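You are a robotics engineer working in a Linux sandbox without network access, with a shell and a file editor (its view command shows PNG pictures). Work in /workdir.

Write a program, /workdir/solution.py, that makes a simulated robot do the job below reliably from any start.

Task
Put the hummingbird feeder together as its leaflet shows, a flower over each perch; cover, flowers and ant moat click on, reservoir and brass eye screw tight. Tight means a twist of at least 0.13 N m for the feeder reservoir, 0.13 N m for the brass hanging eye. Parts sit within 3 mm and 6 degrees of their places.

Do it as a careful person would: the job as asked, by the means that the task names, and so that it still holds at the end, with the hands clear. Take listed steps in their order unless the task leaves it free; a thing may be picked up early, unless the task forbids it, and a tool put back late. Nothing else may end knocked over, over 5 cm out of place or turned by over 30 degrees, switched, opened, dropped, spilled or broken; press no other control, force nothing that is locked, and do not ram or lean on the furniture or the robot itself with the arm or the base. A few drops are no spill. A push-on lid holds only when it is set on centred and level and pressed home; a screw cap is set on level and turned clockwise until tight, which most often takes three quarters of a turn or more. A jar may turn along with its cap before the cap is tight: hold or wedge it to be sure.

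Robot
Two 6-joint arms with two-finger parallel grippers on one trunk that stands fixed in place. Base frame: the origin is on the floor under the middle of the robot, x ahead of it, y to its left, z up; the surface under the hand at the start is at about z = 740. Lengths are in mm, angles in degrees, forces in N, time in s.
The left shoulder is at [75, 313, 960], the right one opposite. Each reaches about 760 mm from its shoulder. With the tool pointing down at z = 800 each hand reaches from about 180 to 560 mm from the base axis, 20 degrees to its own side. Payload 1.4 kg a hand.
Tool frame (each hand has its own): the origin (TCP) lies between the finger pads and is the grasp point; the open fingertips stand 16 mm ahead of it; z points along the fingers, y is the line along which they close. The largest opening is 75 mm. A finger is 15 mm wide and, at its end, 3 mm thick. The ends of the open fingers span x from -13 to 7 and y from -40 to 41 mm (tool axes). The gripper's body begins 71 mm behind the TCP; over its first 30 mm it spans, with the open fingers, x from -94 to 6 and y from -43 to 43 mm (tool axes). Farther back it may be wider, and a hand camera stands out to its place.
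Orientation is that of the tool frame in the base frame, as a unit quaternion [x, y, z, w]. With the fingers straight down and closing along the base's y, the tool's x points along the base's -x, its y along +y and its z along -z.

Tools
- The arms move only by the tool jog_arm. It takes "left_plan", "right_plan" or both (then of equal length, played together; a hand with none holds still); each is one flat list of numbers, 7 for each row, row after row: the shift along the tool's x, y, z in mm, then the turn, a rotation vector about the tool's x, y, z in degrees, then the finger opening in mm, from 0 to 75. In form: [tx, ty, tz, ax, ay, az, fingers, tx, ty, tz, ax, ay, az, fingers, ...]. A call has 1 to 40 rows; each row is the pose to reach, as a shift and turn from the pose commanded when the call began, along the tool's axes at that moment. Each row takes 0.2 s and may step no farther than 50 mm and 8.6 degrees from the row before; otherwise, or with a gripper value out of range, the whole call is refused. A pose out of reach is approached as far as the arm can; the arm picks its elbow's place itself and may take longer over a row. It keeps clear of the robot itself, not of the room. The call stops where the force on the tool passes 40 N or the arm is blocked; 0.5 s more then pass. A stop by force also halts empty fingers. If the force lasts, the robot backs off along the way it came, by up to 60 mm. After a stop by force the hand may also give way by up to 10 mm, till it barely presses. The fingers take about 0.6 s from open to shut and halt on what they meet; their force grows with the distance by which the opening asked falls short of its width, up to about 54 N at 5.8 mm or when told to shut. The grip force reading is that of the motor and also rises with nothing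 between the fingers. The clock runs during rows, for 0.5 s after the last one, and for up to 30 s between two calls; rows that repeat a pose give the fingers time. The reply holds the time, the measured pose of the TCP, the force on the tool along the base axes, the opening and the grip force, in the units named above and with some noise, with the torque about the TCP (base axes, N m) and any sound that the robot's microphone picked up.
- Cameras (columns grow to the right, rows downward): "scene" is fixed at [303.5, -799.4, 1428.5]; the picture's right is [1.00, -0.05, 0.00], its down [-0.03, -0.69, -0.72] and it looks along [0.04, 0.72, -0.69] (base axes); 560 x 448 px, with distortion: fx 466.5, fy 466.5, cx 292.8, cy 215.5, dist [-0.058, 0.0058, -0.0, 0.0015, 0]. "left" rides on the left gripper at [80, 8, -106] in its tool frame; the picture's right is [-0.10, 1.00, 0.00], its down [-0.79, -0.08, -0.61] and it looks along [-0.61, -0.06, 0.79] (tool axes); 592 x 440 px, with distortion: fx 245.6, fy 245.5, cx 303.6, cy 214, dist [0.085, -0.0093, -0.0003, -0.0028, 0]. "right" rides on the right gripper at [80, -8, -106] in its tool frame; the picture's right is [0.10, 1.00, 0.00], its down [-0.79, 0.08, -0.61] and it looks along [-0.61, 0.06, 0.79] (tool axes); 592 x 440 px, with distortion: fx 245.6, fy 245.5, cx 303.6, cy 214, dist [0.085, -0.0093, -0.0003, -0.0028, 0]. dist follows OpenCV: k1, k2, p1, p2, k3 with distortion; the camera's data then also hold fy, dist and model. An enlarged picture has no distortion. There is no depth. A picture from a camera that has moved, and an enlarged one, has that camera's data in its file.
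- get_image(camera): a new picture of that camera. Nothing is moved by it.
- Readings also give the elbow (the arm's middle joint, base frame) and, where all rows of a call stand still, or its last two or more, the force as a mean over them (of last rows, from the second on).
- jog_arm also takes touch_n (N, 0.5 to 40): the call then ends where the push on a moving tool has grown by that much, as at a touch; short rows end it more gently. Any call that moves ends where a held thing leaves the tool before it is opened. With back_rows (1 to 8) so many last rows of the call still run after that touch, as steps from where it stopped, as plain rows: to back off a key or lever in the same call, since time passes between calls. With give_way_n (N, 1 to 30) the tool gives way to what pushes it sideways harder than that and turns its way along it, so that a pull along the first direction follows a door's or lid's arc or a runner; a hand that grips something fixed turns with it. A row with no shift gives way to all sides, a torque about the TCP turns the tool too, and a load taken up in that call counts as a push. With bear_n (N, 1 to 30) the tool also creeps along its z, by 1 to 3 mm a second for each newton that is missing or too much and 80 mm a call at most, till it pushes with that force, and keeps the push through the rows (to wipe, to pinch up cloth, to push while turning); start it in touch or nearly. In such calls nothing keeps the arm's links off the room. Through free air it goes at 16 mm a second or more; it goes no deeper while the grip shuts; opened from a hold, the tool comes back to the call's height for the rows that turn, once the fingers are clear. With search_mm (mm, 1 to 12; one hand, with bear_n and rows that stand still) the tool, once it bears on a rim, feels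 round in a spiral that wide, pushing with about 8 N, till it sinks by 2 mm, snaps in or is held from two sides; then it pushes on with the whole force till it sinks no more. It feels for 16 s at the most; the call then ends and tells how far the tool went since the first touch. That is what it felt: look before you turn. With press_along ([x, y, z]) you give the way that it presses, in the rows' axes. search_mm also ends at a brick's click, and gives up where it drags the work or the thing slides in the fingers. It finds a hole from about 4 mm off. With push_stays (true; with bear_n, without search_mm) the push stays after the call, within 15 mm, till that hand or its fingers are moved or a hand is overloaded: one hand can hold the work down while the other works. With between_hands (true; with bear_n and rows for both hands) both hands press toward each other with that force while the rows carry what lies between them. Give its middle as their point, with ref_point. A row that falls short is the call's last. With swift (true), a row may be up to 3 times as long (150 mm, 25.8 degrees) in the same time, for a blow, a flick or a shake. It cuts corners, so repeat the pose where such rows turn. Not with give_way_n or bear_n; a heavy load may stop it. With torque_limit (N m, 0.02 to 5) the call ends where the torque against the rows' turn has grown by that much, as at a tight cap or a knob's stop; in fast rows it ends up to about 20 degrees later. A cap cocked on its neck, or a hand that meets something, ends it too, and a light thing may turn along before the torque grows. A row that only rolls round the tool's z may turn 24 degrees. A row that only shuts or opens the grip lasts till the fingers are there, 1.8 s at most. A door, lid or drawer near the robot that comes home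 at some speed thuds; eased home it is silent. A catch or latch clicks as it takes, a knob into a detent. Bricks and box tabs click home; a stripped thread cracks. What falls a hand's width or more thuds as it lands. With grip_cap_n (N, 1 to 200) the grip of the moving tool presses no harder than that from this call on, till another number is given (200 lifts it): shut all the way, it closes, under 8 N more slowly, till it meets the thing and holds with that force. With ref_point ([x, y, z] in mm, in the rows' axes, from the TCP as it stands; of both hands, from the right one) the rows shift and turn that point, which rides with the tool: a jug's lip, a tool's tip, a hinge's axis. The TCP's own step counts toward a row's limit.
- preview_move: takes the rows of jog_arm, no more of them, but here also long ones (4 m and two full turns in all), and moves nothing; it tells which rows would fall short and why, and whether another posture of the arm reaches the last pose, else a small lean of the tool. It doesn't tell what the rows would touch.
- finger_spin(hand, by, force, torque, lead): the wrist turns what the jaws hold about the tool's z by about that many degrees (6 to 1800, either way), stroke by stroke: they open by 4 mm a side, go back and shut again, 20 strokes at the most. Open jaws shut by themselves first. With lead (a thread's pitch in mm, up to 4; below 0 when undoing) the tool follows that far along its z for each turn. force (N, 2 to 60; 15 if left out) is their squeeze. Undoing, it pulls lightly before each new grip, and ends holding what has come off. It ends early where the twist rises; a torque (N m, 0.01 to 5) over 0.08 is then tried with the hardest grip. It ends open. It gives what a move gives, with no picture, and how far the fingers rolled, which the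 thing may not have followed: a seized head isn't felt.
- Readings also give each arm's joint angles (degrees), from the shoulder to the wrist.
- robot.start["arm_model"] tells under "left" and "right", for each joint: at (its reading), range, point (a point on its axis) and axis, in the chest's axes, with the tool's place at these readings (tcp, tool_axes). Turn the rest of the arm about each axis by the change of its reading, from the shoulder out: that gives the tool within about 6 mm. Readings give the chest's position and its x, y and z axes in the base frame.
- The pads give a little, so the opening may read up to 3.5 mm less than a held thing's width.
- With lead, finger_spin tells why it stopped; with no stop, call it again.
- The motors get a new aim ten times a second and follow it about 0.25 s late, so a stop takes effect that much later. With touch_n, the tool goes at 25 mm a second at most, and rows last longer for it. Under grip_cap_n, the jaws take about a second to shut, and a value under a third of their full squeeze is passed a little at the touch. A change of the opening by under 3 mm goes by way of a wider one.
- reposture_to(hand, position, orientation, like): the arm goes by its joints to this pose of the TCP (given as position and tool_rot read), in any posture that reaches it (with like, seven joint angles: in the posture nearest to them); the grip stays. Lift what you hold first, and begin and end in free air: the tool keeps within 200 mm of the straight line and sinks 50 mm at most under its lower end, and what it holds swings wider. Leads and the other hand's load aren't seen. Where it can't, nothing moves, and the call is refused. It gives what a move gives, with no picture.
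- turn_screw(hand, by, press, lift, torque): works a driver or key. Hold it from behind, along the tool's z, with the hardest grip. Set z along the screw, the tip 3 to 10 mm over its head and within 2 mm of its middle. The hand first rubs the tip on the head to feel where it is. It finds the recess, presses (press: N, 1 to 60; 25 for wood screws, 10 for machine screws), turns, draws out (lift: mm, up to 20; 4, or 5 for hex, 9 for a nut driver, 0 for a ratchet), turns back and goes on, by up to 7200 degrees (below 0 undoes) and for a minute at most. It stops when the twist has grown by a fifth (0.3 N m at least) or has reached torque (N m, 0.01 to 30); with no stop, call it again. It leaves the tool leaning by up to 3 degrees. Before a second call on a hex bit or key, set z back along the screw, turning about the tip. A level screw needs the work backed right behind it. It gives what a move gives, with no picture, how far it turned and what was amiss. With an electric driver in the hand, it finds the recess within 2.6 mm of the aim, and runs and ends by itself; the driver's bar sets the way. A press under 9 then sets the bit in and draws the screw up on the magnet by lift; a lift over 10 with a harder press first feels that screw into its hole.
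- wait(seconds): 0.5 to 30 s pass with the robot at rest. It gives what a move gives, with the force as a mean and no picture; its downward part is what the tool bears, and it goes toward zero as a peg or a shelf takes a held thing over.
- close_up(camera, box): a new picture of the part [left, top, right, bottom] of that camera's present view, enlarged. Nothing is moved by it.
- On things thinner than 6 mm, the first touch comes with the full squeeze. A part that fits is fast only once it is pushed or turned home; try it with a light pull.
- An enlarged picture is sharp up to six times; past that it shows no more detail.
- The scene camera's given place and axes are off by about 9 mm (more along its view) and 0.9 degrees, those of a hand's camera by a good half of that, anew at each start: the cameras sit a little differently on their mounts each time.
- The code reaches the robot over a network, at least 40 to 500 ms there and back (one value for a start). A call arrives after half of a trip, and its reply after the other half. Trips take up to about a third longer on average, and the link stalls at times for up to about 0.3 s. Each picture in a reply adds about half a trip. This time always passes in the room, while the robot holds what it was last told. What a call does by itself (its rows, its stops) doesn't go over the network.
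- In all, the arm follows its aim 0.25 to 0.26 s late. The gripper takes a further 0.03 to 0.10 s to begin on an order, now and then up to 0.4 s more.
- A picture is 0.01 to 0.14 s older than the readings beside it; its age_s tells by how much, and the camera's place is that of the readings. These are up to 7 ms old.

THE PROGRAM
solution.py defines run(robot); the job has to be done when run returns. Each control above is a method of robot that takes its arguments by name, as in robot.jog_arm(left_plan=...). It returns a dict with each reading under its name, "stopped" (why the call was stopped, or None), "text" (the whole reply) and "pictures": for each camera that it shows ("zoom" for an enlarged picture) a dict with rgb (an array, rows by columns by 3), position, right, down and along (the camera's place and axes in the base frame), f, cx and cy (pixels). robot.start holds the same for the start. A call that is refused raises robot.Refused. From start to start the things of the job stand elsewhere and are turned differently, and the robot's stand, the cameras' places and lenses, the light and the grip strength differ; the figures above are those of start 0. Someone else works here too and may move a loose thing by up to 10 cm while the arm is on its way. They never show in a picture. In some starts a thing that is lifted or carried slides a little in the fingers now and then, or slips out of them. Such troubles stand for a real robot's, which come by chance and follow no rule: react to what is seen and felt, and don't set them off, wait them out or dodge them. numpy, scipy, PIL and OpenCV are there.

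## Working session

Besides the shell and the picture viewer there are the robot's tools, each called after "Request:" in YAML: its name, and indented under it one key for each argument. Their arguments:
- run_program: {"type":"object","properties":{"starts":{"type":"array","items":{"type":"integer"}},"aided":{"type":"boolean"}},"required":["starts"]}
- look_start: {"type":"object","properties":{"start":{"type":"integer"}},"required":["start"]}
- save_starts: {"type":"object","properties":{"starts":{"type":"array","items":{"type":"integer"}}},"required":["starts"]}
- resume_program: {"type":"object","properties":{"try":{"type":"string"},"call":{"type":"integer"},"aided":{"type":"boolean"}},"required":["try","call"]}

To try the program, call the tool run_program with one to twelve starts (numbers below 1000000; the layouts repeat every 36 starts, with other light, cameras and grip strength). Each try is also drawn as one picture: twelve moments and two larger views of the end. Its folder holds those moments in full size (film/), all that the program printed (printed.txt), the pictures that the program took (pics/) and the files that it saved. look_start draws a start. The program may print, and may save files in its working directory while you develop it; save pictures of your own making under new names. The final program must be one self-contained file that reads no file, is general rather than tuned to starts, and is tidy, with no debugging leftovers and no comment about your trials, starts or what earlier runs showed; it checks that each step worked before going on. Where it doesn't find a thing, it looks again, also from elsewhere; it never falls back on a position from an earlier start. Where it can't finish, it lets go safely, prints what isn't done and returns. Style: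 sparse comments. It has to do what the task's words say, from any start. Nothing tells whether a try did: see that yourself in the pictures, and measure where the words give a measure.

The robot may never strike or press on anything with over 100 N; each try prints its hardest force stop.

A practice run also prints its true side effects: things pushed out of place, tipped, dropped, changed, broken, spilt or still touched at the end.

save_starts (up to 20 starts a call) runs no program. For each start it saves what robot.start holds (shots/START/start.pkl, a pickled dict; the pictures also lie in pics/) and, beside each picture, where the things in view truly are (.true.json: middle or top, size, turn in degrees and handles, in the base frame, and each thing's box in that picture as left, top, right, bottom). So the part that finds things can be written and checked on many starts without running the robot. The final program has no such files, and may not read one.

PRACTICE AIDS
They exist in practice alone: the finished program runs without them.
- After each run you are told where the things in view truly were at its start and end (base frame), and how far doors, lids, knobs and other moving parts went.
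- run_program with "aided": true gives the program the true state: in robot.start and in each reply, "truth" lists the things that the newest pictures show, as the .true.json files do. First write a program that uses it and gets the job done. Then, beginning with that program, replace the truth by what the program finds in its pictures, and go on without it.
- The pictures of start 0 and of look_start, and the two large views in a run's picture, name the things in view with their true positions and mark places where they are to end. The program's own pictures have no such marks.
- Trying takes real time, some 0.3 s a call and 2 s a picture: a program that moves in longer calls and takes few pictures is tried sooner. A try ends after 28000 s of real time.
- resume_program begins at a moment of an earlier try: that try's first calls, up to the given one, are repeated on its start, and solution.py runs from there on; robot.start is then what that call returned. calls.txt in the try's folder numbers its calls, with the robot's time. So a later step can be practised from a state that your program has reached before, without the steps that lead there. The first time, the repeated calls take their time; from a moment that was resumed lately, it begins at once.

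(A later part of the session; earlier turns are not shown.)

```bash
cd /workdir && cat src/l_job.py src/k_hands.py
```

```text
# ---------------------------------------------------------------- the job

# How deep a part must sink to have found its hole, the push that it may need for that, and those that take it home.
FITS = {"cover": (4, 0, (5, 10, 16)), "perch": (4, 0, (2,)), "flower": (3.5, 8, (12, 18, 25)), "gasket": (0, 0, ()),
        "reservoir": (3, 0, ()), "moat": (3, 0, (6, 12, 18)), "eye": (2, 0, ())}
# A thread's pitch, its whole turn, the push and the twist that tighten it, and the opening between strokes.
Thread = collections.namedtuple("Thread", "pitch turn force twist opening")
THREADS = {"reservoir": Thread(3.4, 735, 14, 0.2, 75), "eye": Thread(1.1, 1065, 14, 0.18, 58)}
# Where a fingertip may press a part that clicks on.
PRESS_SPOTS = {"cover": (44, 12.5), "moat": (25, 34), "flower": (0, 18)}


def about(axis, angle, T, pitch=0.0):
    """T screwed about the z of a pose."""
    return axis @ pose(rot_z(angle), (0, 0, pitch * angle / 360)) @ inv(axis) @ T


class Search:
    """The errors with which a part may be seen against its hole, largest along the camera's ray, and their weights."""

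    def __init__(self, ray):
        random, n = np.random.default_rng(0), 8000
        self.errors = 0.5 * random.normal(size=(n, 3)) + 1.3 * random.normal(size=(n, 1)) * unit(ray)
        self.errors *= random.choice([1, 1, 1, 2.5], (n, 1))
        self.weights = np.ones(n)

    @property
    def rise(self):
        return np.average(self.errors[:, 2], weights=self.weights)

    def aim(self):
        chance = np.histogram2d(*-self.errors[:, :2].T, 49, [(-6.125, 6.125)] * 2, weights=self.weights)[0]
        return (np.array(divmod(np.argmax(cv2.GaussianBlur(chance, (0, 0), 2.8)), 49)) - 24) / 4

    def missed(self, landed, ledge):
        """Notes where the foot came to rest, from the middle of the hole's rim. Toward a ledge it rests higher."""
        truly = landed + self.errors
        self.weights *= 1 - 0.88 * np.exp(-norm(truly[:, :2], axis=1) ** 4)
        self.weights *= np.exp(-(truly[:, 2] + 0.4 - 4.1 * (truly @ ledge > 2.6)) ** 2 / 1.3) + 0.06


class Job(Hands):
    """The steps of the leaflet."""

    known, unease, patience = False, 0, 12

    def sight_seat(self, arm, parent, reach):
        """Sights the base and, far above it, the moat as well."""
        self.sight(arm, self.base, reach)
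        if parent.kind == "moat":
            view = self.close_up(arm, parent, 10)
            found = fit([view], parent.shape, parent.T, 3, (3, 3, 0.7, 0.5, 0.5, 1))
            DEV.fit(view, parent.shape, parent.T, found, "top")  # dev
            if found.score > 0.6:
                parent.put(shifted(parent.T, (found.T - parent.T)[:3, 3] * (1, 1, 0)), parent.parent)

    def land(self, arm, offset):
        """Lowers the load until it stops or is in its hole. Returns where it stopped, or None if it went in."""
        part = arm.load
        deep, force, _ = FITS[part.kind]
        DEV.path = [offset()]  # dev
        for _ in range(4):
            before = offset()
            if before[2] > 0:
                arm.dip(before[2] + 1.5, part.foot)
            else:
                arm.glide(raised(arm.T, min(-deep - 2 - before[2], -2)), 2, rest=1)
            DEV.path.append(offset())  # dev
            if offset()[2] < 0.5 - deep or offset()[2] > before[2] - 0.7:
                break
        landed = np.r_[before[:2], offset()[2]]
        if force and offset()[2] > -deep:
            arm.push(force, apply(inv(arm.T), part.foot))
            DEV.path.append(offset())  # dev
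        return landed if deep and offset()[2] > 0.5 - deep else None

    def has_slid(self, arm):
        part, pose_before, foot = arm.load, arm.load.pose, arm.load.foot
        if self.check_hold(arm) and norm(part.foot - foot) > 1.3:
            return True
        part.pose = pose_before
        return False

    def enter(self, arm, parent, seat):
        """Starts the load into its hole. After a miss it lifts a little and lands on the likeliest spot left."""
        part, entry = arm.load, ENTRY[arm.load.kind]
        ledge = -(parent.T @ seat)[:3, 0] * (part.kind == "perch")

        def hand_at(height, aside=(0, 0)):
            return shifted(parent.T @ seat, (*aside, entry + height)) @ inv(part.pose)

        def tip():
            return apply(inv(arm.T), part.foot)

        def offset():
            return part.foot - apply(hand_at(-search.rise), tip())

        self.travel(arm, self.above(arm, hand_at(6), 26))
        arm.rest(2)
        if not self.check_hold(arm):
            raise Trouble("the %s is not seen in the fingers" % part.kind)
        self.sight(arm, self.base)
        arm.glide(hand_at(5), 10, rest=1)
        arm.settle(hand_at(4.5), 1.5, tip(), tries=3)
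        for attempt in range(18):
            if attempt == 0 or attempt % 3 == 2 and self.has_slid(arm) or not self.track(arm):
                self.sight_seat(arm, parent, 3)
                search = Search(part.foot - (arm.T @ arm.eye)[:3, 3])
            arm.settle(hand_at(-search.rise, search.aim()), 0.35, tip(), tries=6, rise=0)
            self.base.stay = None
            landed = self.land(arm, offset)
            DEV.say("peck", part.kind, search.aim(), "rise %.1f" % search.rise, *DEV.path, "F", arm.force)  # dev
            if landed is None:
                return
            search.missed(landed - UP * search.rise, ledge)
            rim = max(offset()[2], 0)
            for _ in range(3):
                if offset()[2] < rim + 1.5:
                    arm.dip(offset()[2] - rim - 3, part.foot)
        arm.failures.append(arm.T)
        raise Trouble("the %s did not find its hole" % part.kind)

    def free_seats(self, kind):
        return [seat for seat in SEATS[kind][1] if all(norm((part.pose - seat)[:2, 3]) > 9 for part in self.fitted(kind))]

    def fit_part(self, kind):
        """Takes a loose part of a kind, puts it on a free seat and checks that it sits there."""
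        if not self.loose(kind):
            raise Trouble("no loose %s is in sight" % kind)
        part = min(self.loose(kind), key=lambda part: norm(part.middle - self.base.middle))
        parent = next(thing for thing in self.things if thing.kind == SEATS[kind][0])
        seats = [seat @ pose(rot_z(a)) for seat in self.free_seats(kind) for a in range(0, 360, TURN_STEPS[kind])]
        early = ENTRY[kind] * (kind == "gasket")
        DEV.say("=====", kind)  # dev
        arm, goal = self.fetch(part, raised(parent.T @ np.array(seats), early))
        seat = min(seats, key=lambda seat: norm(gap(parent.T @ seat, goal)))
        snaps = self.snaps
        self.enter(arm, parent, seat)
        tip = part.pose[:3, 3]
        if kind != "gasket":
            left = THREADS[kind].pitch * THREADS[kind].turn / 360 if kind in THREADS else 0
            arm.glide(raised(arm.T, (parent.T @ seat - part.T)[2, 3] + left - 1), 3, rest=1)
            DEV.say("down", gap(parent.T @ seat, part.T), arm.force)  # dev
        if kind in THREADS:
            self.base.put(shifted(self.base.T, (part.T - parent.T @ seat)[:3, 3] * (1, 1, 0)))
        for force in FITS[kind][2]:
            if self.snaps == snaps:
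                arm.push(force, tip)
                DEV.say("push", force, gap(parent.T @ seat, part.T), arm.force, self.snaps - snaps)  # dev
        arm.load = None
        part.parent, part.hand, part.pose = parent, None, seat
        part.firm = kind in ("perch", "gasket") or kind in PRESS_SPOTS and self.snaps > snaps
        if kind in THREADS:
            return self.tighten(part, arm)
        if kind == "cover":
            self.seat_cover(part, COVER_LEAD)
        self.let_go(arm, {"cover": 20, "moat": 18}.get(kind, 10))
        self.withdraw(arm)
        self.check_fit(arm, part)

    def check_fit(self, arm, part):
        arm.rest(1, 75)
        if part.kind == "cover":
            self.measure_cover(arm)
        else:
            self.sight(arm, self.base)
        view = self.close_up(arm, part, 10)
        DEV.fit(view, part.shape, part.T, fit([view], part.shape, part.T, 3, (3, 3, 3, 5, 5, 5)), "seated " + part.kind)  # dev
        if self.shows(view, part) is False:
            self.things.remove(part)
            raise Trouble("the %s is not on its seat" % part.kind)

    def press(self, part):
        """Presses a part with the shut fingertips; tells whether it clicked."""
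        radius, height = PRESS_SPOTS[part.kind]
        spots = [pose(rot_z(a)) @ pose(rot_y(lean) @ rot_z(yaw) @ DOWN, (radius, 0, height)) @ pose(p=(0, 0, -16))
                 for a in range(45, 360, 90) for lean in range(0, 41, 10) for yaw in range(0, 360, 30)]
        poses = part.T @ np.array(spots)
        options = [(cost, arm, [backed(T, 6), backed(T, 40)])
                   for arm in self.arms for cost, T in zip(working_strain(arm, poses, 40), poses)]
        arm, (near, far) = easiest(options, 2, self.things, 3)
        spot, snaps, tip = inv(part.T) @ backed(near, -6), self.snaps, (0, 0, 16)
        self.travel(arm, far)
        arm.rest(2, 40)
        self.sight(arm, self.base)
        arm.grip(0)
        arm.glide(backed(part.T @ spot, 6), 12, rest=1)
        arm.settle(backed(part.T @ spot, 6), 1.5, tip, tries=2)
        arm.glide(backed(part.T @ spot, -2), 2.5, rest=1)
        for force in (6, 12, 20):
            if self.snaps == snaps:
                arm.push(force, tip)
        DEV.say("pressed", part.kind, gap(part.T @ spot, arm.T), arm.force, self.snaps - snaps)  # dev
        arm.push(0, tip, 2)
        arm.glide(backed(arm.T, 40), 15, rest=1)
        self.base.stay, part.firm = None, True
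        return self.snaps > snaps

    def secure(self):
        """Presses home whatever was heard to come loose."""
        for part in self.fitted("cover") + self.fitted("moat") + self.fitted("flower"):
            if self.popped:
                self.press(part)
        self.popped = 0

    def span(self, arm, axis, T):
        """How far an arm can turn clockwise about an axis from a pose."""
        poses = np.array([about(axis, -a, T) for a in range(0, 271, 10)])
        others = [thing for thing in self.things if thing.root is not self.base]
        fair = (arm.angles(poses)[1] > 4) & (np.abs(np.diff(arm.angles(poses[[0, *range(28)]])[0][:, 5])) < 40)
        count = np.argmin(np.r_[fair, False])
        while count > 1 and room(poses[:count:2], 60, others) < 12:
            count -= 2
        return 10 * (count - 1)

    def regrip(self, part, arm):
        """Takes a threaded part from above, as far back as the wrist goes. Without an arm at it, one comes first."""
        holds = [grasp for grasp in grasps(part.kind) if grasp.lean == -10 and not grasp.cost]
        holds = [grasp for grasp in holds if grasp.width == min(hold.width for hold in holds)]
        span, hand, grasp = max(((self.span(hand, part.T, part.T @ grasp.T), hand, grasp)
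                                 for hand in ([arm] if arm else self.arms) for grasp in holds), key=lambda entry: entry[0])
        if span < 30:
            raise Trouble("no hand can turn the %s here" % part.kind)
        opening, there, swung = THREADS[part.kind].opening, part.T @ grasp.T, False
        if arm:
            now = arm.T
            turn = (heading(there[:, 1]) - heading(now[:, 1])) % 360
            for by in (turn, turn - 360):
                way = [between(about(part.T, by * k, now), about(part.T, by * (k - 1), there), k)
                       for k in np.linspace(0, 1, int(abs(by) / 8) + 8)[1:]]
                q, spare = arm.angles(np.array(way))
                if not swung and spare.min() > 2 and np.abs(np.diff(q, axis=0)).max() < 30:
                    swung = arm.follow(way, rest=1)
            if not swung:
                self.withdraw(arm)
        if not swung:
            self.travel(hand, way_out(hand, there, opening, self.things))
            hand.rest(3, opening)
            self.sight(hand, self.base)
            hand.glide(part.T @ grasp.T, 12, rest=1)
        self.sight_seat(hand, part.parent, 3)
        hand.settle(part.T @ grasp.T, 1.0, tries=3)
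        hand.grip(0)
        DEV.say("regrip", part.kind, "span", span, "width %.1f of %.1f" % (hand.width, grasp.width), bool(swung))  # dev
        if abs(hand.width + 0.8 - grasp.width) > 4:
            raise Trouble("the %s is not between the fingers" % part.kind)
        return hand

    def stroke(self, arm, part, most, pace, force):
        """Bears down on a threaded part and turns it clockwise; tells how far, and whether the twist stopped it."""
        pitch, twist = THREADS[part.kind].pitch, THREADS[part.kind].twist
        axis, tip = part.T, apply(inv(arm.T), part.T[:3, 3])
        arm.push(force, tip)
        start = arm.T
        angles = np.arange(pace, min(self.span(arm, axis, start), most) + 1, pace)
        stopped = len(angles) and arm.follow([about(axis, -a, start, pitch) for a in angles], rest=1, force=force,
                                             tip=tip, torque_limit=twist)["stopped"]
        turned = (heading(start[:, 1]) - heading(arm.T[:, 1]) + 30) % 360 - 30
        DEV.say("stroke", part.kind, "%.0f of %s" % (turned, angles[-1:]), bool(stopped), arm.force, arm.torque)  # dev
        part.pose = part.pose @ pose(rot_z(-turned))
        part.turned += turned
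        self.base.stay = None
        return turned, bool(stopped)

    def straighten_cover(self, arm, reservoir):
        """By the tight reservoir in the fingers, pries the cover loose, turns it back and clicks it on again."""
        start, tip = arm.T, apply(inv(arm.T), reservoir.foot)
        edge = pose(rot_z(heading(start[:, 1])), self.base.foot) @ pose(p=(59, 0, 0))
        for tilt in (1.5, 3, 4.5):
            if not self.popped:
                arm.follow([edge @ pose(rot_y(tilt)) @ inv(edge) @ start], rest=2, force=12, tip=tip)
                DEV.say("pry", tilt, gap(start, arm.T), arm.force, self.popped)  # dev
        arm.glide(raised(arm.T, 2), 1)
        arm.glide(raised(start, 3), 1, rest=1)
        for _ in range(3):
            self.base.stay = None
            turn = self.measure_cover(arm)
            if self.popped and abs(turn) > 1.5:
                arm.follow([about(reservoir.T, -a, arm.T) for a in np.linspace(0, turn, int(abs(turn) / 2) + 3)[1:]], rest=2)
        arm.glide(raised(arm.T, start[2, 3] - arm.T[2, 3] - 1), 1.5, rest=1)
        for force in (5, 10):
            if self.popped:
                arm.push(force, tip)
        arm.push(0, tip, 2)
        DEV.say("straightened", self.popped)  # dev

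    def tighten(self, part, arm=None):
        """Screws a part home stroke by stroke, until the twist keeps stopping the hand.

        While the thread runs freely the hand is light, so as not to lever the cover off, and it only nudges the eye round.
        For the rest of the way it bears down, so that the table keeps the base from turning.
        """
        arm, thread, stops = arm or self.regrip(part, None), THREADS[part.kind], 0
        for _ in range(14):
            free = thread.turn - 60 - part.turned
            loosely = free > 15 and part.turned > 60 and arm.width < 10
            if loosely:
                arm.grip(arm.width + 5)
            if free < 15 or self.stroke(arm, part, free, 7, 0 if loosely else 2)[1] and not loosely:
                force, stopped = thread.force + np.clip(-free / 30 - 5, 0, 10), True
                while stopped and not part.firm:
                    turned, stopped = self.stroke(arm, part, 130, 3 if stops == 0 else 2, force)
                    stops = stopped * (1 + stops * (turned < 12))
                    part.firm = stops >= (2 if part.turned > thread.turn - 25 else 5)
            arm.push(0, (0, 0, 0), 2)
            held = part.T
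            self.sight(arm, self.base, 8)
            part.put(pose(held[:3, :3], part.T[:3, 3]), part.parent)
            for _ in range(2 * (part.firm and part.kind == "reservoir")):
                if abs(self.measure_cover(arm)) < 3.5 - DEV.pry:
                    break
                self.straighten_cover(arm, part)
                DEV.pry = 0  # dev
            arm.grip(thread.opening)
            DEV.say("turned %.0f" % part.turned, part.firm)  # dev
            if part.firm or self.popped:
                return self.withdraw(arm)
            arm = self.regrip(part, arm)
        raise Trouble("the %s does not come tight" % part.kind)

    def undone(self):
        """The kinds of parts that are not all firmly in place, in the leaflet's order."""
        return [kind for kind in ORDER if sum(part.firm for part in self.fitted(kind)) < COUNTS[kind]]

    def arrange(self, kind):
        """Moves the feeder if the next parts are better fitted with it elsewhere."""
        early, late = self.loose("cover", "perch", "flower"), self.loose("gasket", "reservoir", "moat", "eye")
        seats, unease, self.unease = self.free_seats("perch"), self.unease, 0
        if kind not in ("cover", "perch", "flower"):
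            self.move_base(15, lambda poses: screwing_costs(self.arms, poses, late))
        elif unease or not self.fitted("cover"):
            self.move_base(90 if len(seats) in (0, 4) else 360, lambda poses: trimming_costs(self.arms, poses, early, seats)
                           + np.minimum(screwing_costs(self.arms, poses, late), DETOUR + 4), unease)

    def step(self):
        """Does the next thing that is to be done."""
        if self.popped:
            return self.secure()
        kind = self.undone()[0]
        self.arrange(kind)
        for part in self.fitted(kind):
            if not part.firm:
                return self.tighten(part) if kind in THREADS else self.press(part)
        self.fit_part(kind)

    def clear_hands(self):
        """Sets down what is held, opens the fingers and takes the arm away."""
        arm = self.working
        if arm is not None:
            if arm.load is not None:
                arm.push(0, (0, 0, 0), 2)
                arm.glide(self.above(arm, arm.T, 30), 10)
                self.set_aside(arm)
            else:
                if arm.opening < 2:
                    self.let_go(arm, 18)
                self.withdraw(arm)
            self.park(arm)

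    def assemble(self):
        troubles = 0
        while troubles < self.patience:
            try:
                if not self.known:
                    self.clear_hands()
                    self.survey()
                    self.known = True
                while self.popped or self.undone():
                    self.step()
                    DEV.save(self)  # dev
                for turn in (-75, 75):
                    self.audit(self.visit(self.arms, apply(self.base.T, (0, 0, 60)), 330, turn))
                DEV.say("final cover", self.measure_cover(self.working))  # dev
                if not self.undone():
                    break
            except Trouble as trouble:
                print("Starting over from a new look:", trouble)
                DEV.trouble(self, trouble)  # dev
                troubles, self.known, self.unease = troubles + 1, False, 12 if isinstance(trouble, Stuck) else 0.1
        with contextlib.suppress(Trouble):
            self.clear_hands()
        print("Not done: " + ", ".join(self.undone()) if self.undone() else "The feeder is assembled.")


def run(robot):
    Job(robot).assemble()
# ---------------------------------------------------------------- handling

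class Hands(Cell):
    """Taking, carrying and setting down."""

    def check_hold(self, arm):
        """Finds how the load sits in the fingers, also if it has slid or swung."""
        part = arm.load
        view = self.close_up(arm, part, 14)
        view.T = arm.eye
        best = fit([view], part.shape, part.pose, 3, (2, 1, 1.5, 2, 4, 2))
        if best.score < 0.75:
            starts = [pose(rot_y(turn), (x, 0, z)) @ part.pose for turn, x, z in (
                (0, 0, 0), (14, 0, 0), (-14, 0, 0), (28, 0, 0), (-28, 0, 0), (0, 5, 0), (0, -5, 0), (0, 0, 5), (0, 0, 10))]
            if part.kind in ("base", "flower"):
                starts += [part.pose @ pose(rot_z(turn)) for turn in (-16, -8, 8, 16, 30)]
            other = max((fit([view], part.shape, T, 5, (4, 1, 4, 2, 8, 4)) for T in starts), key=lambda found: found.score)
            DEV.say("  hold %.2f, other %.2f" % (best.score, other.score))  # dev
            best = other if other.score > max(best.score + 0.08, 0.62) else best
        if part.kind == "cover":
            best.T = turned_to_holes(view, best.T)
        DEV.fit(view, part.shape, part.pose, best, "held " + part.kind)  # dev
        if best.score > 0.52:
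            part.pose = best.T
        return best.score > 0.52

    def take(self, part, plan):
        """From just behind a grasp, closes on a part and lifts it."""
        arm, grasp = plan.arm, plan.grasp
        stand_off = np.clip(22 - apply(inv(grasp.T), part.shape.shell)[:, 2].min(), 12, 45)
        at, part.source = part.T @ grasp.T, part.T
        arm.failures.append(at)
        arm.glide(backed(at, stand_off), rest=1)
        arm.settle(backed(at, stand_off), 2.0, tries=2)
        self.sight(arm, part)
        if norm(gap(at, part.T @ grasp.T)) > 8:
            self.withdraw(arm)
            return False
        at = part.T @ grasp.T
        arm.glide(at, 8)
        if arm.settle(at, 1.2, tries=4, rise=1.0) > 4.5:
            DEV.say("did not arrive", gap(arm.T, at))  # dev
            part.examined = False
            self.withdraw(arm)
            return False
        DEV.say("at grasp", gap(arm.T, at))  # dev
        DEV.fit(self.close_up(arm, part, 14), part.shape, part.T, Fit(part.T), "at", True)  # dev
        arm.grip(0)
        DEV.say("gripped %.1f of %.1f" % (arm.width, grasp.width))  # dev
        part.examined, part.stay = False, None
        if abs(arm.width + 0.8 - grasp.width) > 3.5 or arm.width < 1.5:
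            arm.grip(plan.opening)
            self.withdraw(arm)
            return False
        part.put(part.T, hand=arm)
        part.pose[1, 3] -= apply(part.pose, grasp.T[:3, 3])[1]
        arm.load, arm.held_width = part, arm.width
        arm.glide(self.above(arm, arm.T, 45), 15, rest=1)
        if self.check_hold(arm):
            arm.failures.pop()
            return True
        arm.glide(raised(at, 4), 8, rest=1)
        self.let_go(arm, 14)
        self.withdraw(arm)
        return False

    def above(self, arm, T, height):
        """The pose raised by as much of a height as the arm can reach."""
        poses = np.array([raised(T, by) for by in np.linspace(height, 0, 9)])
        return poses[np.argmax(arm.angles(poses)[1] > 3)]

    def withdraw(self, arm):
        arm.glide(way_out(arm, arm.T, max(arm.width, 0), self.things), 15, rest=1)

    def let_go(self, arm, extra=10):
        """Opens the fingers, with no push left in the arm."""
        part = arm.load
        arm.push(0, (0, 0, 0), 2)
        if part is not None:
            part.put(part.T)
        arm.load = None
        arm.grip(arm.width + extra)

    def set_down(self, arm, goal):
        part = arm.load
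        self.travel(arm, self.above(arm, goal @ inv(part.pose), 35))
        arm.rest(2)
        self.check_hold(arm)
        there = goal @ inv(part.pose)
        arm.glide(raised(there, 6), 10, rest=1)
        arm.settle(raised(there, 6), 2.0, tries=2)
        arm.glide(raised(arm.T, there[2, 3] - arm.T[2, 3] - 2), 2.5, rest=1)
        DEV.say("set down", part.kind, goal[:2, 3].round(), gap(goal, part.T), arm.force)  # dev
        self.let_go(arm, 14)
        part.examined, part.stay = False, None
        self.withdraw(arm)

    def stops(self, part, every_rest=False, taboo=()):
        taboo = list(taboo) + [self.base.T] * (part is not self.base)
        return stopovers(part, free_spots(self.table, part, self.things, taboo), every_rest)

    def plan(self, part, goals):
        """The next move that brings a part toward one of its goals, and the stops if it ends at one."""
        best, via = choose(self.arms, part, goals, self.things), None
        for every_rest in (False, True):
            if best is None or best.cost > DETOUR + 2 and not every_rest:
                stops, falls = self.stops(part, every_rest)
                costs = remaining_costs(self.arms, part, stops, falls, goals, self.things)
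                detour = choose(self.arms, part, stops, self.things, costs, best.cost if best else np.inf)
                if detour is not None:
                    best, via = detour, (stops, 2 * costs)
        if best is None:
            self.blanks.append(Thing(part.kind, part.T))
            raise Stuck("no way was found to take the %s" % part.kind)
        DEV.plan(part, best, via)  # dev
        return best, via

    def fetch(self, part, goals):
        """Takes a part, by way of the table if need be. Returns the arm and the goal that it is held for."""
        for _ in range(7):
            if not part.examined:
                self.examine(part)
            plan, via = self.plan(part, goals)
            arm, planned = plan.arm, part.T
            self.travel(arm, backed(planned @ plan.grasp.T, 55))
            arm.rest(3, plan.opening)
            self.sight(arm, part)
            change = gap(planned @ plan.grasp.T, part.T @ plan.grasp.T)
            if norm(change[:3]) > 12 or norm(change[3:]) > 15 or strain(arm, (part.T @ plan.grasp.T)[None]) == np.inf:
                continue
            if self.take(part, plan):
                goal = None if via else best_goal(arm, goals, self.things)
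                if goal is not None:
                    return arm, goal
                self.set_aside(arm, via)
            else:
                part.looks += 1
        raise Trouble("the %s could not be taken" % part.kind)

    def set_aside(self, arm, via=None):
        """Sets the load down on the table, at one of the stops given if it can."""
        part = arm.load
        goal = None
        for drop in (0, 4) * bool(via):
            goal = best_goal(arm, raised(via[0], drop), self.things, via[1]) if goal is None else goal
        for drop, every_rest in itertools.product((0, 4, 9), (False, True)):
            if goal is None:
                stops = raised(self.stops(part, every_rest)[0], drop)
                goal = best_goal(arm, stops, self.things, norm(stops[:, :3, 3] - part.middle, axis=1) / 150)
        self.set_down(arm, raised(part.source, 4) if goal is None else goal)

    def move_base(self, period, cost_of, unease=0.0):
        """Brings the base to the place that costs least, clearing that first.

        Its turn there matters up to a period. To stay costs unease more.
        """
        base, places = self.base, work_places(self.table, self.base, self.things, range(0, period, max(15, period // 12)))
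        costs = cost_of(np.array([T for T, _, _ in places])) + [crowding for _, crowding, _ in places]
        costs[0] += unease
        for k in np.argsort(costs)[:25]:
            T, _, blocking = places[k]
            if k == 0 or costs[k] == np.inf:
                break
            goals = np.array([T @ pose(rot_z(a)) for a in range(0, 360, period)])
            if choose(self.arms, base, goals, [thing for thing in self.things if thing not in blocking], 0.0):
                DEV.say("move base", T[:2, 3], "%.1f for %.1f" % (costs[k], costs[0]), [b.kind for b in blocking])  # dev
                for part in blocking:
                    self.set_down(*self.fetch(part, self.stops(part, taboo=[T])[0]))
                self.set_down(*self.fetch(base, goals))
                self.examine(base)
                return
        DEV.say("base stays %.1f" % costs[0])  # dev
```

```bash
cd /workdir && cat src/j_cell.py src/g_world.py
```

```text
# ---------------------------------------------------------------- looking

# The places of the tool from which an arm surveys its half of the table: x, y and lean.
SURVEY = ((400, 300, 5), (260, 440, 0), (500, 440, 20), (500, 170, 20), (260, 150, 0))


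class Cell:
    """The robot and what it knows of the things on the table."""

    def __init__(self, robot):
        self.robot = robot
        self.arms = [Arm(self.call, hand, robot.start) for hand in HANDS]
        self.base, self.table = Thing("base", pose(p=(0, 0, -TABLE))), None
        self.things = [Thing("robot", pose(p=(0, 0, TABLE))), self.base]
        self.stays, self.blanks, self.working = [], [], None
        self.snaps = self.popped = self.surveys = 0

    def loose(self, *kinds):
        return [thing for thing in self.things if thing.kind in kinds and thing.parent is None]

    def fitted(self, *kinds):
        return [thing for thing in self.things if thing.kind in kinds and thing.parent is not None]

    def call(self, name, **arguments):
        try:
            reply = getattr(self.robot, name)(**arguments)
        except self.robot.Refused as refusal:
            raise Refusal("%s was refused: %s" % (name, refusal))
        DEV.log(name, arguments, reply)  # dev
        for sound in re.findall("snap|pop", str(reply.get("heard"))):
            self.snaps += sound == "snap"
            self.popped = max(self.popped + (1 if sound == "pop" else -1), 0)
        for arm in self.arms if "left_position" in reply else ():
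            arm.read(reply)
            if arm.load is not None and arm.width < min(arm.held_width - 2.5, 0.7 * arm.held_width):
                part, arm.load, arm.lost = arm.load, None, True
                part.put(raised(part.T, TABLE - part.T[2, 3]))
                raise Trouble("the %s slipped out of the fingers" % part.kind)
        return reply

    def travel(self, arm, T):
        """Takes an arm to a pose through free air, once the other is out of the way."""
        if self.working not in (None, arm):
            self.park(self.working)
        self.working = arm
        goal, spare = arm.angles(T)
        if spare < 1.5:
            raise Trouble("out of the %s arm's reach" % arm.hand)
        for q in route(arm, goal, self.things):
            arm.jump(q)

    def park(self, arm):
        options = [(k, arm, [pose(DOWN, (x, y * arm.side, 990))]) for k, (x, y) in enumerate(((280, 480), (190, 560)))]
        self.travel(arm, easiest(options, 75, self.things, 25)[1][0])
        self.working = None

    def visit(self, arms, point, distance, turn=0.0):
        """Brings a camera to rest at a distance from a point."""
        arm, T = viewpoint(arms, point, distance, self.things, turn)
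        self.travel(arm, T)
        arm.rest(3, 75)
        return arm

    def close_up(self, arm, thing, spare):
        """An enlarged picture of a part, with the other parts nearby noted as hiding it."""
        view = arm.close_up(apply(thing.T, thing.shape.shell), spare)
        self.screen(view, thing)
        return view

    def others(self, thing):
        """All things but this one; the base and its cover count as one."""
        return [other for other in self.things if other is not thing
                and not ({thing.kind, other.kind} == {"base", "cover"} and thing.root is other.root)]

    def screen(self, view, thing):
        for other in self.others(thing):
            if other.shape and norm(other.middle - thing.middle) < 230:
                view.hide(other.shape, other.T, 1.5)

    def sight(self, arm, thing, reach=4.0):
        """Corrects the place of a part that is about where it is believed to be; otherwise looks around for it."""
        view = self.close_up(arm, thing, 8 + reach)
        found = fit([view], thing.shape, thing.T, reach, (8, 8, 3, 1.5, 1.5, 8))
        DEV.fit(view, thing.shape, thing.T, found, thing.kind)  # dev
        if found.score < (0.68 if thing is self.base else 0.6):
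            return self.locate(arm, thing, 45)
        self.note(view, thing, found)
        return view

    def track(self, arm):
        """Follows the base if it has slid a little, and leaves all else as it was seen. Tells whether it could."""
        base = self.base
        view = self.close_up(arm, base, 11)
        found = fit([view], base.shape, base.T, 3, (4, 4, 0.02, 0.02, 0.02, 4))
        DEV.fit(view, base.shape, base.T, found, "track")  # dev
        if found.score > 0.62:
            base.put(found.T)
        return found.score > 0.62

    def base_fits(self, view, spare):
        """Fits of the base by the colours of all that is on it, with their worth."""
        base = self.base
        members = [(part.shape, inv(base.T) @ part.T) for part in [base] + self.fitted("perch", "flower", "moat")]
        T = best_cover(view, members, base.T, spare)
        fits = [fit([view], base.shape, T, reach, (12, 12, 18, 5, 5, 10), 9) for reach in (3, 10)]
        DEV.say("  guess base", gap(base.T, T), [round(found.score, 2) for found in fits])  # dev
        return [(found.score * min(1, found.shown / 0.25) + 0.45, found) for found in fits]

    def part_fits(self, view, thing):
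        """Fits of a part to the patches of its colour that are nearer to it than to others, with their worth."""
        shape, valid = thing.shape, unhidden(view, self.things)
        rivals = [other for other in self.loose(*SHAPES) if alike(other, thing)]
        guesses, results = [], []
        for blob in blobs(view, shape.colour, valid):
            matches = match_blob(view, blob, valid, shape, resting_poses(thing.kind))
            by_rest = {round(T[2, 3]): (overlap, T, blob) for overlap, T in matches[::-1] if overlap > 0.3}
            guesses += [(overlap, T, blob) for overlap, T, blob in by_rest.values()
                        if min(rivals, key=lambda other: norm(other.middle - apply(T, shape.middle))) is thing]
        for _, T, blob in sorted(guesses, key=lambda guess: -guess[0])[:4]:
            found = fit([view], shape, T, 3 + shape.radius / 9, (12, 12, 2 + shape.radius / 5, 5, 5, 10), 9)
            drawn = (view.silhouette(shape, found.T) > 0) & valid
            overlap = (drawn & blob).sum() / (drawn | blob).sum()
            DEV.say("  guess", "%.2f z %.1f -> score %.2f overlap %.2f" % (_, T[2, 3] - TABLE, found.score, overlap))  # dev
            results.append((found.score * min(1, found.shown / 0.3) + overlap, found))
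        return results

    def locate(self, arm, thing, spare):
        """Finds anew how a loose part lies, within spare of where it is believed to be."""
        view = self.close_up(arm, thing, spare)
        results = self.base_fits(view, spare) if thing is self.base else self.part_fits(view, thing)
        worth, found = max(results, key=lambda result: result[0], default=(0, Fit(thing.T)))
        DEV.fit(view, thing.shape, thing.T, found, "locate " + thing.kind)  # dev
        if worth < 1.05:
            self.blanks.append(Thing(thing.kind, thing.T))
            raise Trouble("the %s is not where it was" % thing.kind)
        if thing.kind == "cover":
            found.T = turned_to_holes(view, found.T)
        found.T = nearest_turn(thing.kind, found.T, thing.T)
        thing.stay = thing.stay if self.table is None else None
        self.note(view, thing, found)
        return view

    def note(self, view, thing, found):
        """Takes a fit as a part's place and, if it stands level, learns the arm's errors from it."""
        level = thing.kind != "perch" and found.T[2, 2] > 0.975
        if level and thing.kind in ("base", "cover", "moat") and found.score > 0.75 and found.shown > 0.4:
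            if thing.stay is None:
                thing.stay = Stay(thing.kind, found.T)
                self.stays = self.stays[:1] + self.stays[1:][-14:] + [thing.stay]
            thing.stay.add(view, found)
            calibrate(self.arms, self.stays, 3 if self.table is None else 1)
            before, view.T = view.T, view.arm.camera(view.bent)
            found.T = view.T @ inv(before) @ found.T
        rest = levelled(found.T) if level else found.T
        low = apply(rest, thing.shape.shell)[:, 2].min() - TABLE
        propped = any(other.distance(thing.middle) < 16 for other in self.loose("board", "stand"))
        on_table = thing is self.base or abs(low) < 4 and not propped
        thing.put(found.blend(raised(rest, -low), (99, 99, 0.6 if on_table else 99, *[0.25 if level else 9] * 2, 99)))
        thing.examined = True

    def examine(self, thing):
        """Goes to look at a loose part and at those right beside it."""
        for _ in range(3):
            expected, turn = thing.middle, (0, -50, 50)[(self.surveys - 1 + thing.looks) % 3]
            arm = self.visit(self.arms, expected, 150 + 1.2 * thing.shape.radius, turn)
            self.locate(arm, thing, 40)
            if norm(thing.middle - expected) < 25:
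                break
        for other in self.loose(*SHAPES):
            if not other.examined and thing.distance(other.middle) < other.shape.radius + 30:
                with contextlib.suppress(Trouble):
                    self.locate(arm, other, 25)
        return arm

    def tour(self):
        """Pictures of the whole table; each tour takes them from other places than the last."""
        views, aside = [], (0, 1, -1)[self.surveys % 3]
        self.surveys += 1
        for arm in sorted(self.arms, key=lambda arm: arm is not self.working):
            for x, y, lean in SURVEY:
                T = pose(rot_y(-lean) @ rot_z(25 * aside) @ DOWN, (x, y * arm.side - 35 * aside, 980))
                if room([T], 75, self.things) > 20 and arm.angles(T)[1] > 2:
                    self.travel(arm, T)
                    arm.rest(2, 75)
                    if arm.mount is arm.given_mount:
                        find_mount(arm)
                    views.append(arm.picture())
        return views

    def find_base(self, views):
        base, guesses = self.base, [(1, self.base.T)] * (self.table is not None)
        for view in views:
            valid = unhidden(view, self.loose("leaflet"))
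            for blob in blobs(view, "red", valid):
                for overlap, T in match_blob(view, blob, valid, base.shape, resting_poses("base"))[:1]:
                    if overlap > (0.3 if self.fitted("cover") else 0.45):
                        found = fit([view], base.shape, T, 14, (25, 25, 25, 6, 6, 10))
                        guesses.append((overlap * found.score ** 2 * found.shown ** 0.5, T))
        DEV.say("base guesses", [(round(w, 2), T[:2, 3].round()) for w, T in sorted(guesses, key=lambda g: -g[0])])  # dev
        for _, T in sorted(guesses, key=lambda guess: -guess[0])[:4]:
            base.put(nearest_turn("base", T, base.T))
            base.stay = None
            with contextlib.suppress(Trouble):
                arm = self.visit(self.arms, base.middle, 300)
                self.locate(arm, base, 50)
                return arm
        raise Trouble("the base is not to be seen")

    def tune(self):
        """Learns the errors of both arms by looking at the base from several sides."""
        for arm in sorted(self.arms, key=lambda arm: arm is not self.working):
            for distance, turn in ((240, 80), (240, -80), (320, 20), (210, 0)):
                with contextlib.suppress(Trouble):
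                    self.locate(self.visit([arm], self.base.middle, distance, turn), self.base, 40)
            DEV.say("errors", arm.hand, arm.errors)  # dev

    def find_loose(self, views, kinds, table):
        """Replaces the loose parts of these kinds, and the furniture, by what the views show."""
        self.things = [thing for thing in self.things if thing.kind == "robot" or thing.root is self.base] + table.things
        found = detect(views, kinds, self.things, table)
        for kind in kinds:
            ranked = [(weight * 0.3 ** sum(blank.kind == kind and norm(blank.middle - thing.middle) < 25
                                           for blank in self.blanks), thing) for weight, thing in found if thing.kind == kind]
            ranked.sort(key=lambda entry: -entry[0])
            DEV.say("found", kind, [(round(w, 2), t.middle.round()) for w, t in ranked[:COUNTS[kind] + 1]])  # dev
            self.things += [thing for _, thing in ranked[:COUNTS[kind] - len(self.fitted(kind))]]

    def survey(self):
        """Finds everything anew."""
        if self.surveys == 0:
            for arm in self.arms:
                arm.balance = colour_balance(arm.lens)
                self.park(arm)
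        views = self.tour()
        self.find_loose(views, ["reservoir"], Table(views))
        arm = self.find_base(views)
        if self.table is None:
            self.tune()
        else:
            self.audit(arm)
        for view in views:
            view.T = view.arm.camera(view.bent)
        self.table = Table(views)
        self.find_loose(views, [kind for kind in ORDER if len(self.fitted(kind)) < COUNTS[kind]], self.table)
        DEV.survey(self)  # dev

    def shows(self, view, part):
        """Whether a part is seen at its place; None if that is hidden or unclear."""
        view.unhide()
        self.screen(view, part)
        if part.kind == "reservoir":
            found = fit([view], part.shape, part.T, 4, (3, 3, 3, 2, 2, 1))
            DEV.fit(view, part.shape, part.T, found, "seated reservoir")  # dev
            shown, share = found.shown, found.score
        else:
            shown, share = presence(view, part.shape, part.T, view.open)
        DEV.say("  shows", part.kind, "%.2f %.2f" % (shown, share))  # dev
        return None if shown < 0.15 or 0.35 < share < 0.5 else bool(share > 0.4)

    def audit(self, arm):
        """Looks which seats of the feeder are taken, and corrects what is believed."""
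        self.sight(arm, self.base, 8)
        view = arm.close_up(apply(self.base.T, np.vstack([circle(110, 20), circle(30, 225)])))
        for kind in ORDER[1:]:
            for parent, seat in itertools.product([self.base] if kind == "perch" else self.fitted(SEATS[kind][0]),
                                                  SEATS[kind][1]):
                known = [part for part in self.fitted(kind) if norm((part.pose - seat)[:2, 3]) < 9]
                part = known[0] if known else Thing(kind, seat)
                part.parent = parent
                settled = kind == "gasket" and self.fitted("reservoir") or kind == "reservoir" and part.firm
                seen = None if settled else self.shows(view, part)
                if seen and not known:
                    part.firm = kind in ("perch", "gasket")
                    self.things.append(part)
                if seen is False and known:
                    self.things = [thing for thing in self.things if not thing.rides_on(part)]

    def turn_of(self, view, parts):
        """How far a ring of parts on the feeder is turned from where it is believed to be."""
        T, ring = self.base.T, joined([(part.shape, inv(self.base.T) @ part.T) for part in parts])
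        found = fit([view], ring, best_cover(view, [(ring, np.eye(4))], T, 5), 2, (3, 3, 1, 0.5, 0.5, 4))
        DEV.fit(view, ring, T, found, "ring " + parts[0].kind)  # dev
        return gap(T, found.T)[5]

    def measure_cover(self, arm):
        """Finds how far the cover is turned on the base, by its flowers and the perches or else by its holes."""
        cover, flowers = self.fitted("cover")[0], self.fitted("flower")
        view = self.sight(arm, self.base)
        view.unhide()
        if flowers:
            view = arm.close_up(apply(self.base.T, circle(110, 20)))
            for part in self.fitted("reservoir", "moat"):
                view.hide(part.shape, part.T, 1.5)
            turn = self.turn_of(view, flowers)
            view.hide(cover.shape, cover.T, 1.0)
            turn -= self.turn_of(view, self.fitted("perch"))
        else:
            found = fit([view], cover.shape, turned_to_holes(view, cover.T), 1.5, (0.3, 0.3, 0.3, 0.2, 0.2, 2))
            DEV.fit(view, cover.shape, cover.T, found, "holes")  # dev
            turn = gap(cover.T, found.T)[5]
        self.seat_cover(cover, wrap(heading(cover.pose[:, 0]) + turn, 90))
        DEV.say("cover turn %.1f" % heading(cover.pose[:, 0]))  # dev
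        return heading(cover.pose[:, 0])

    def seat_cover(self, cover, turn):
        cover.parent, cover.hand, cover.pose = self.base, None, pose(rot_z(turn), SEATS["cover"][1][0][:3, 3])
        self.base.shape = joined([(SHAPES["base"], np.eye(4)), (cover.shape, cover.pose)])
# ---------------------------------------------------------------- what is where

class Thing:
    """A part or an obstacle. Once fitted, it has a parent and a place on it."""

    def __init__(self, kind, T):
        self.kind, self.pose, self.shape = kind, T, SHAPES.get(kind)
        self.parent = self.hand = self.stay = None
        self.examined = self.firm = False
        self.source, self.looks, self.turned = T, 0, 0.0

    @property
    def T(self):
        carrier = self.hand or self.parent
        return self.pose if carrier is None else carrier.T @ self.pose

    @property
    def root(self):
        return self.parent.root if self.parent else self

    def rides_on(self, other):
        return self is other or self.parent is not None and self.parent.rides_on(other)

    @property
    def middle(self):
        return apply(self.T, self.shape.middle)

    @property
    def foot(self):
        return apply(self.T, (0, 0, self.shape.shell[:, 2].min()))

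    def put(self, T, parent=None, hand=None):
        carrier = hand or parent
        self.parent, self.hand = parent, hand
        self.pose = T if carrier is None else inv(carrier.T) @ T

    def distance(self, points):
        local = apply(inv(self.T), points)
        return np.min([solid.distance(local) for solid in SOLIDS[self.kind]], 0)


class Stay:
    """A part standing level at one place, with the sightings of it there. Only the base shows its turn well."""

    def __init__(self, kind, T):
        self.kind, self.T, self.sightings = kind, T, []

    def add(self, view, found):
        turn = heading(self.T[:, 0]) - heading(found.T[:, 0])
        T = found.T @ pose(rot_z(turn - wrap(turn, 90) * (self.kind == "base")))
        floor = np.diag([0.4, 0.4, 0.4, 0.2, 0.2, 0.2 if self.kind == "base" else 99]) ** 2
        info = np.linalg.inv(np.linalg.inv(found.info + 1e-6 * np.eye(6)) + floor)
        self.sightings.append((view.arm, view.bent, inv(view.T) @ T, info))


def calibrate(arms, stays, rounds=3):
    """Finds the arms' errors that make all sightings agree with each other and with the table."""
    size = 18 * len(arms)
    for _ in range(rounds):
        H = np.diag(np.tile(ERROR_SPREAD, len(arms)) ** -2.0)
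        g = -H @ np.concatenate([arm.errors for arm in arms])
        eliminated = []
        for stay in stays:
            own = np.diag([1e-6, 1e-6, 6, 100, 100, 1e-4])
            pull = own @ np.r_[0, 0, TABLE - stay.T[2, 3], gap(stay.T, levelled(stay.T))[3:]]
            cross = np.zeros((6, size))
            for arm, bent, seen, info in stay.sightings:
                tool, axes, places = forward(arm.hand, bent + arm.errors[:6])
                stand = arm.stand
                camera = stand @ tool @ arm.eye
                miss, at, R = gap(stay.T, camera @ seen), stay.T[:3, 3], tool[:3, :3]
                slope, k = np.zeros((6, size)), 18 * arms.index(arm)
                slope[:, k:k + 18] = np.hstack([leverage(axes, apply(stand, places), at), np.vstack([R, 0 * R]),
                                                leverage(R.T, camera[:3, 3], at), np.eye(6)[:, :3],
                                                leverage(np.eye(3), arm.shoulder, at)])
                W = info / np.sqrt(1 + miss @ info @ miss / 12)
                H += slope.T @ W @ slope
                g -= slope.T @ W @ miss
                own, pull, cross = own + W, pull + W @ miss, cross + W @ slope
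            free, tied = np.linalg.solve(own, pull), np.linalg.solve(own, cross)
            H -= cross.T @ tied
            g += cross.T @ free
            eliminated.append((free, tied))
        step = np.linalg.solve(H, g)
        for k, arm in enumerate(arms):
            arm.errors = arm.errors + step[18 * k:18 * k + 18]
        for stay, (free, tied) in zip(stays, eliminated):
            stay.T = nudged(stay.T, free + tied @ step)


def colour_balance(view):
    """Gains that give the table its usual colour."""
    grid = np.array(list(itertools.product(range(330, 620, 10), range(-450, 450, 10), [TABLE])), float)
    pixels = view.project(grid[apply(inv(view.T), grid)[:, 2] > 20])
    rgb = view.sample(pixels[view.inside(pixels)][None])[0]
    rgb = rgb[rgb[:, 1] >= np.percentile(rgb[:, 1], 60)]
    return TABLE_COLOUR / np.median(rgb / rgb[:, 1:2], 0)


def find_mount(arm):
    """Finds where the camera sits by the outline of the fingers at three openings."""
    views, shapes = [], []
    for opening in (40, 0, 75):
        arm.grip(opening)
        view = arm.picture([150, 130, 450, 355])
        view.T, view.screens = arm.given_mount, []
        views.append(view)
        shapes.append(fingers(max(arm.width, 0), 4))
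    best = max((fit(views, shapes, pose(p=(x, y, 0)), 8, (8, 8, 8, 0.3, 0.3, 0.3), 9)
                for x in (-5, 5) for y in (-5, 5)), key=lambda found: found.score)
    DEV.say("mount", arm.hand, gap(np.eye(4), best.T), round(best.score, 2))  # dev
    arm.mount = inv(best.T) @ arm.given_mount
    return best.score
```

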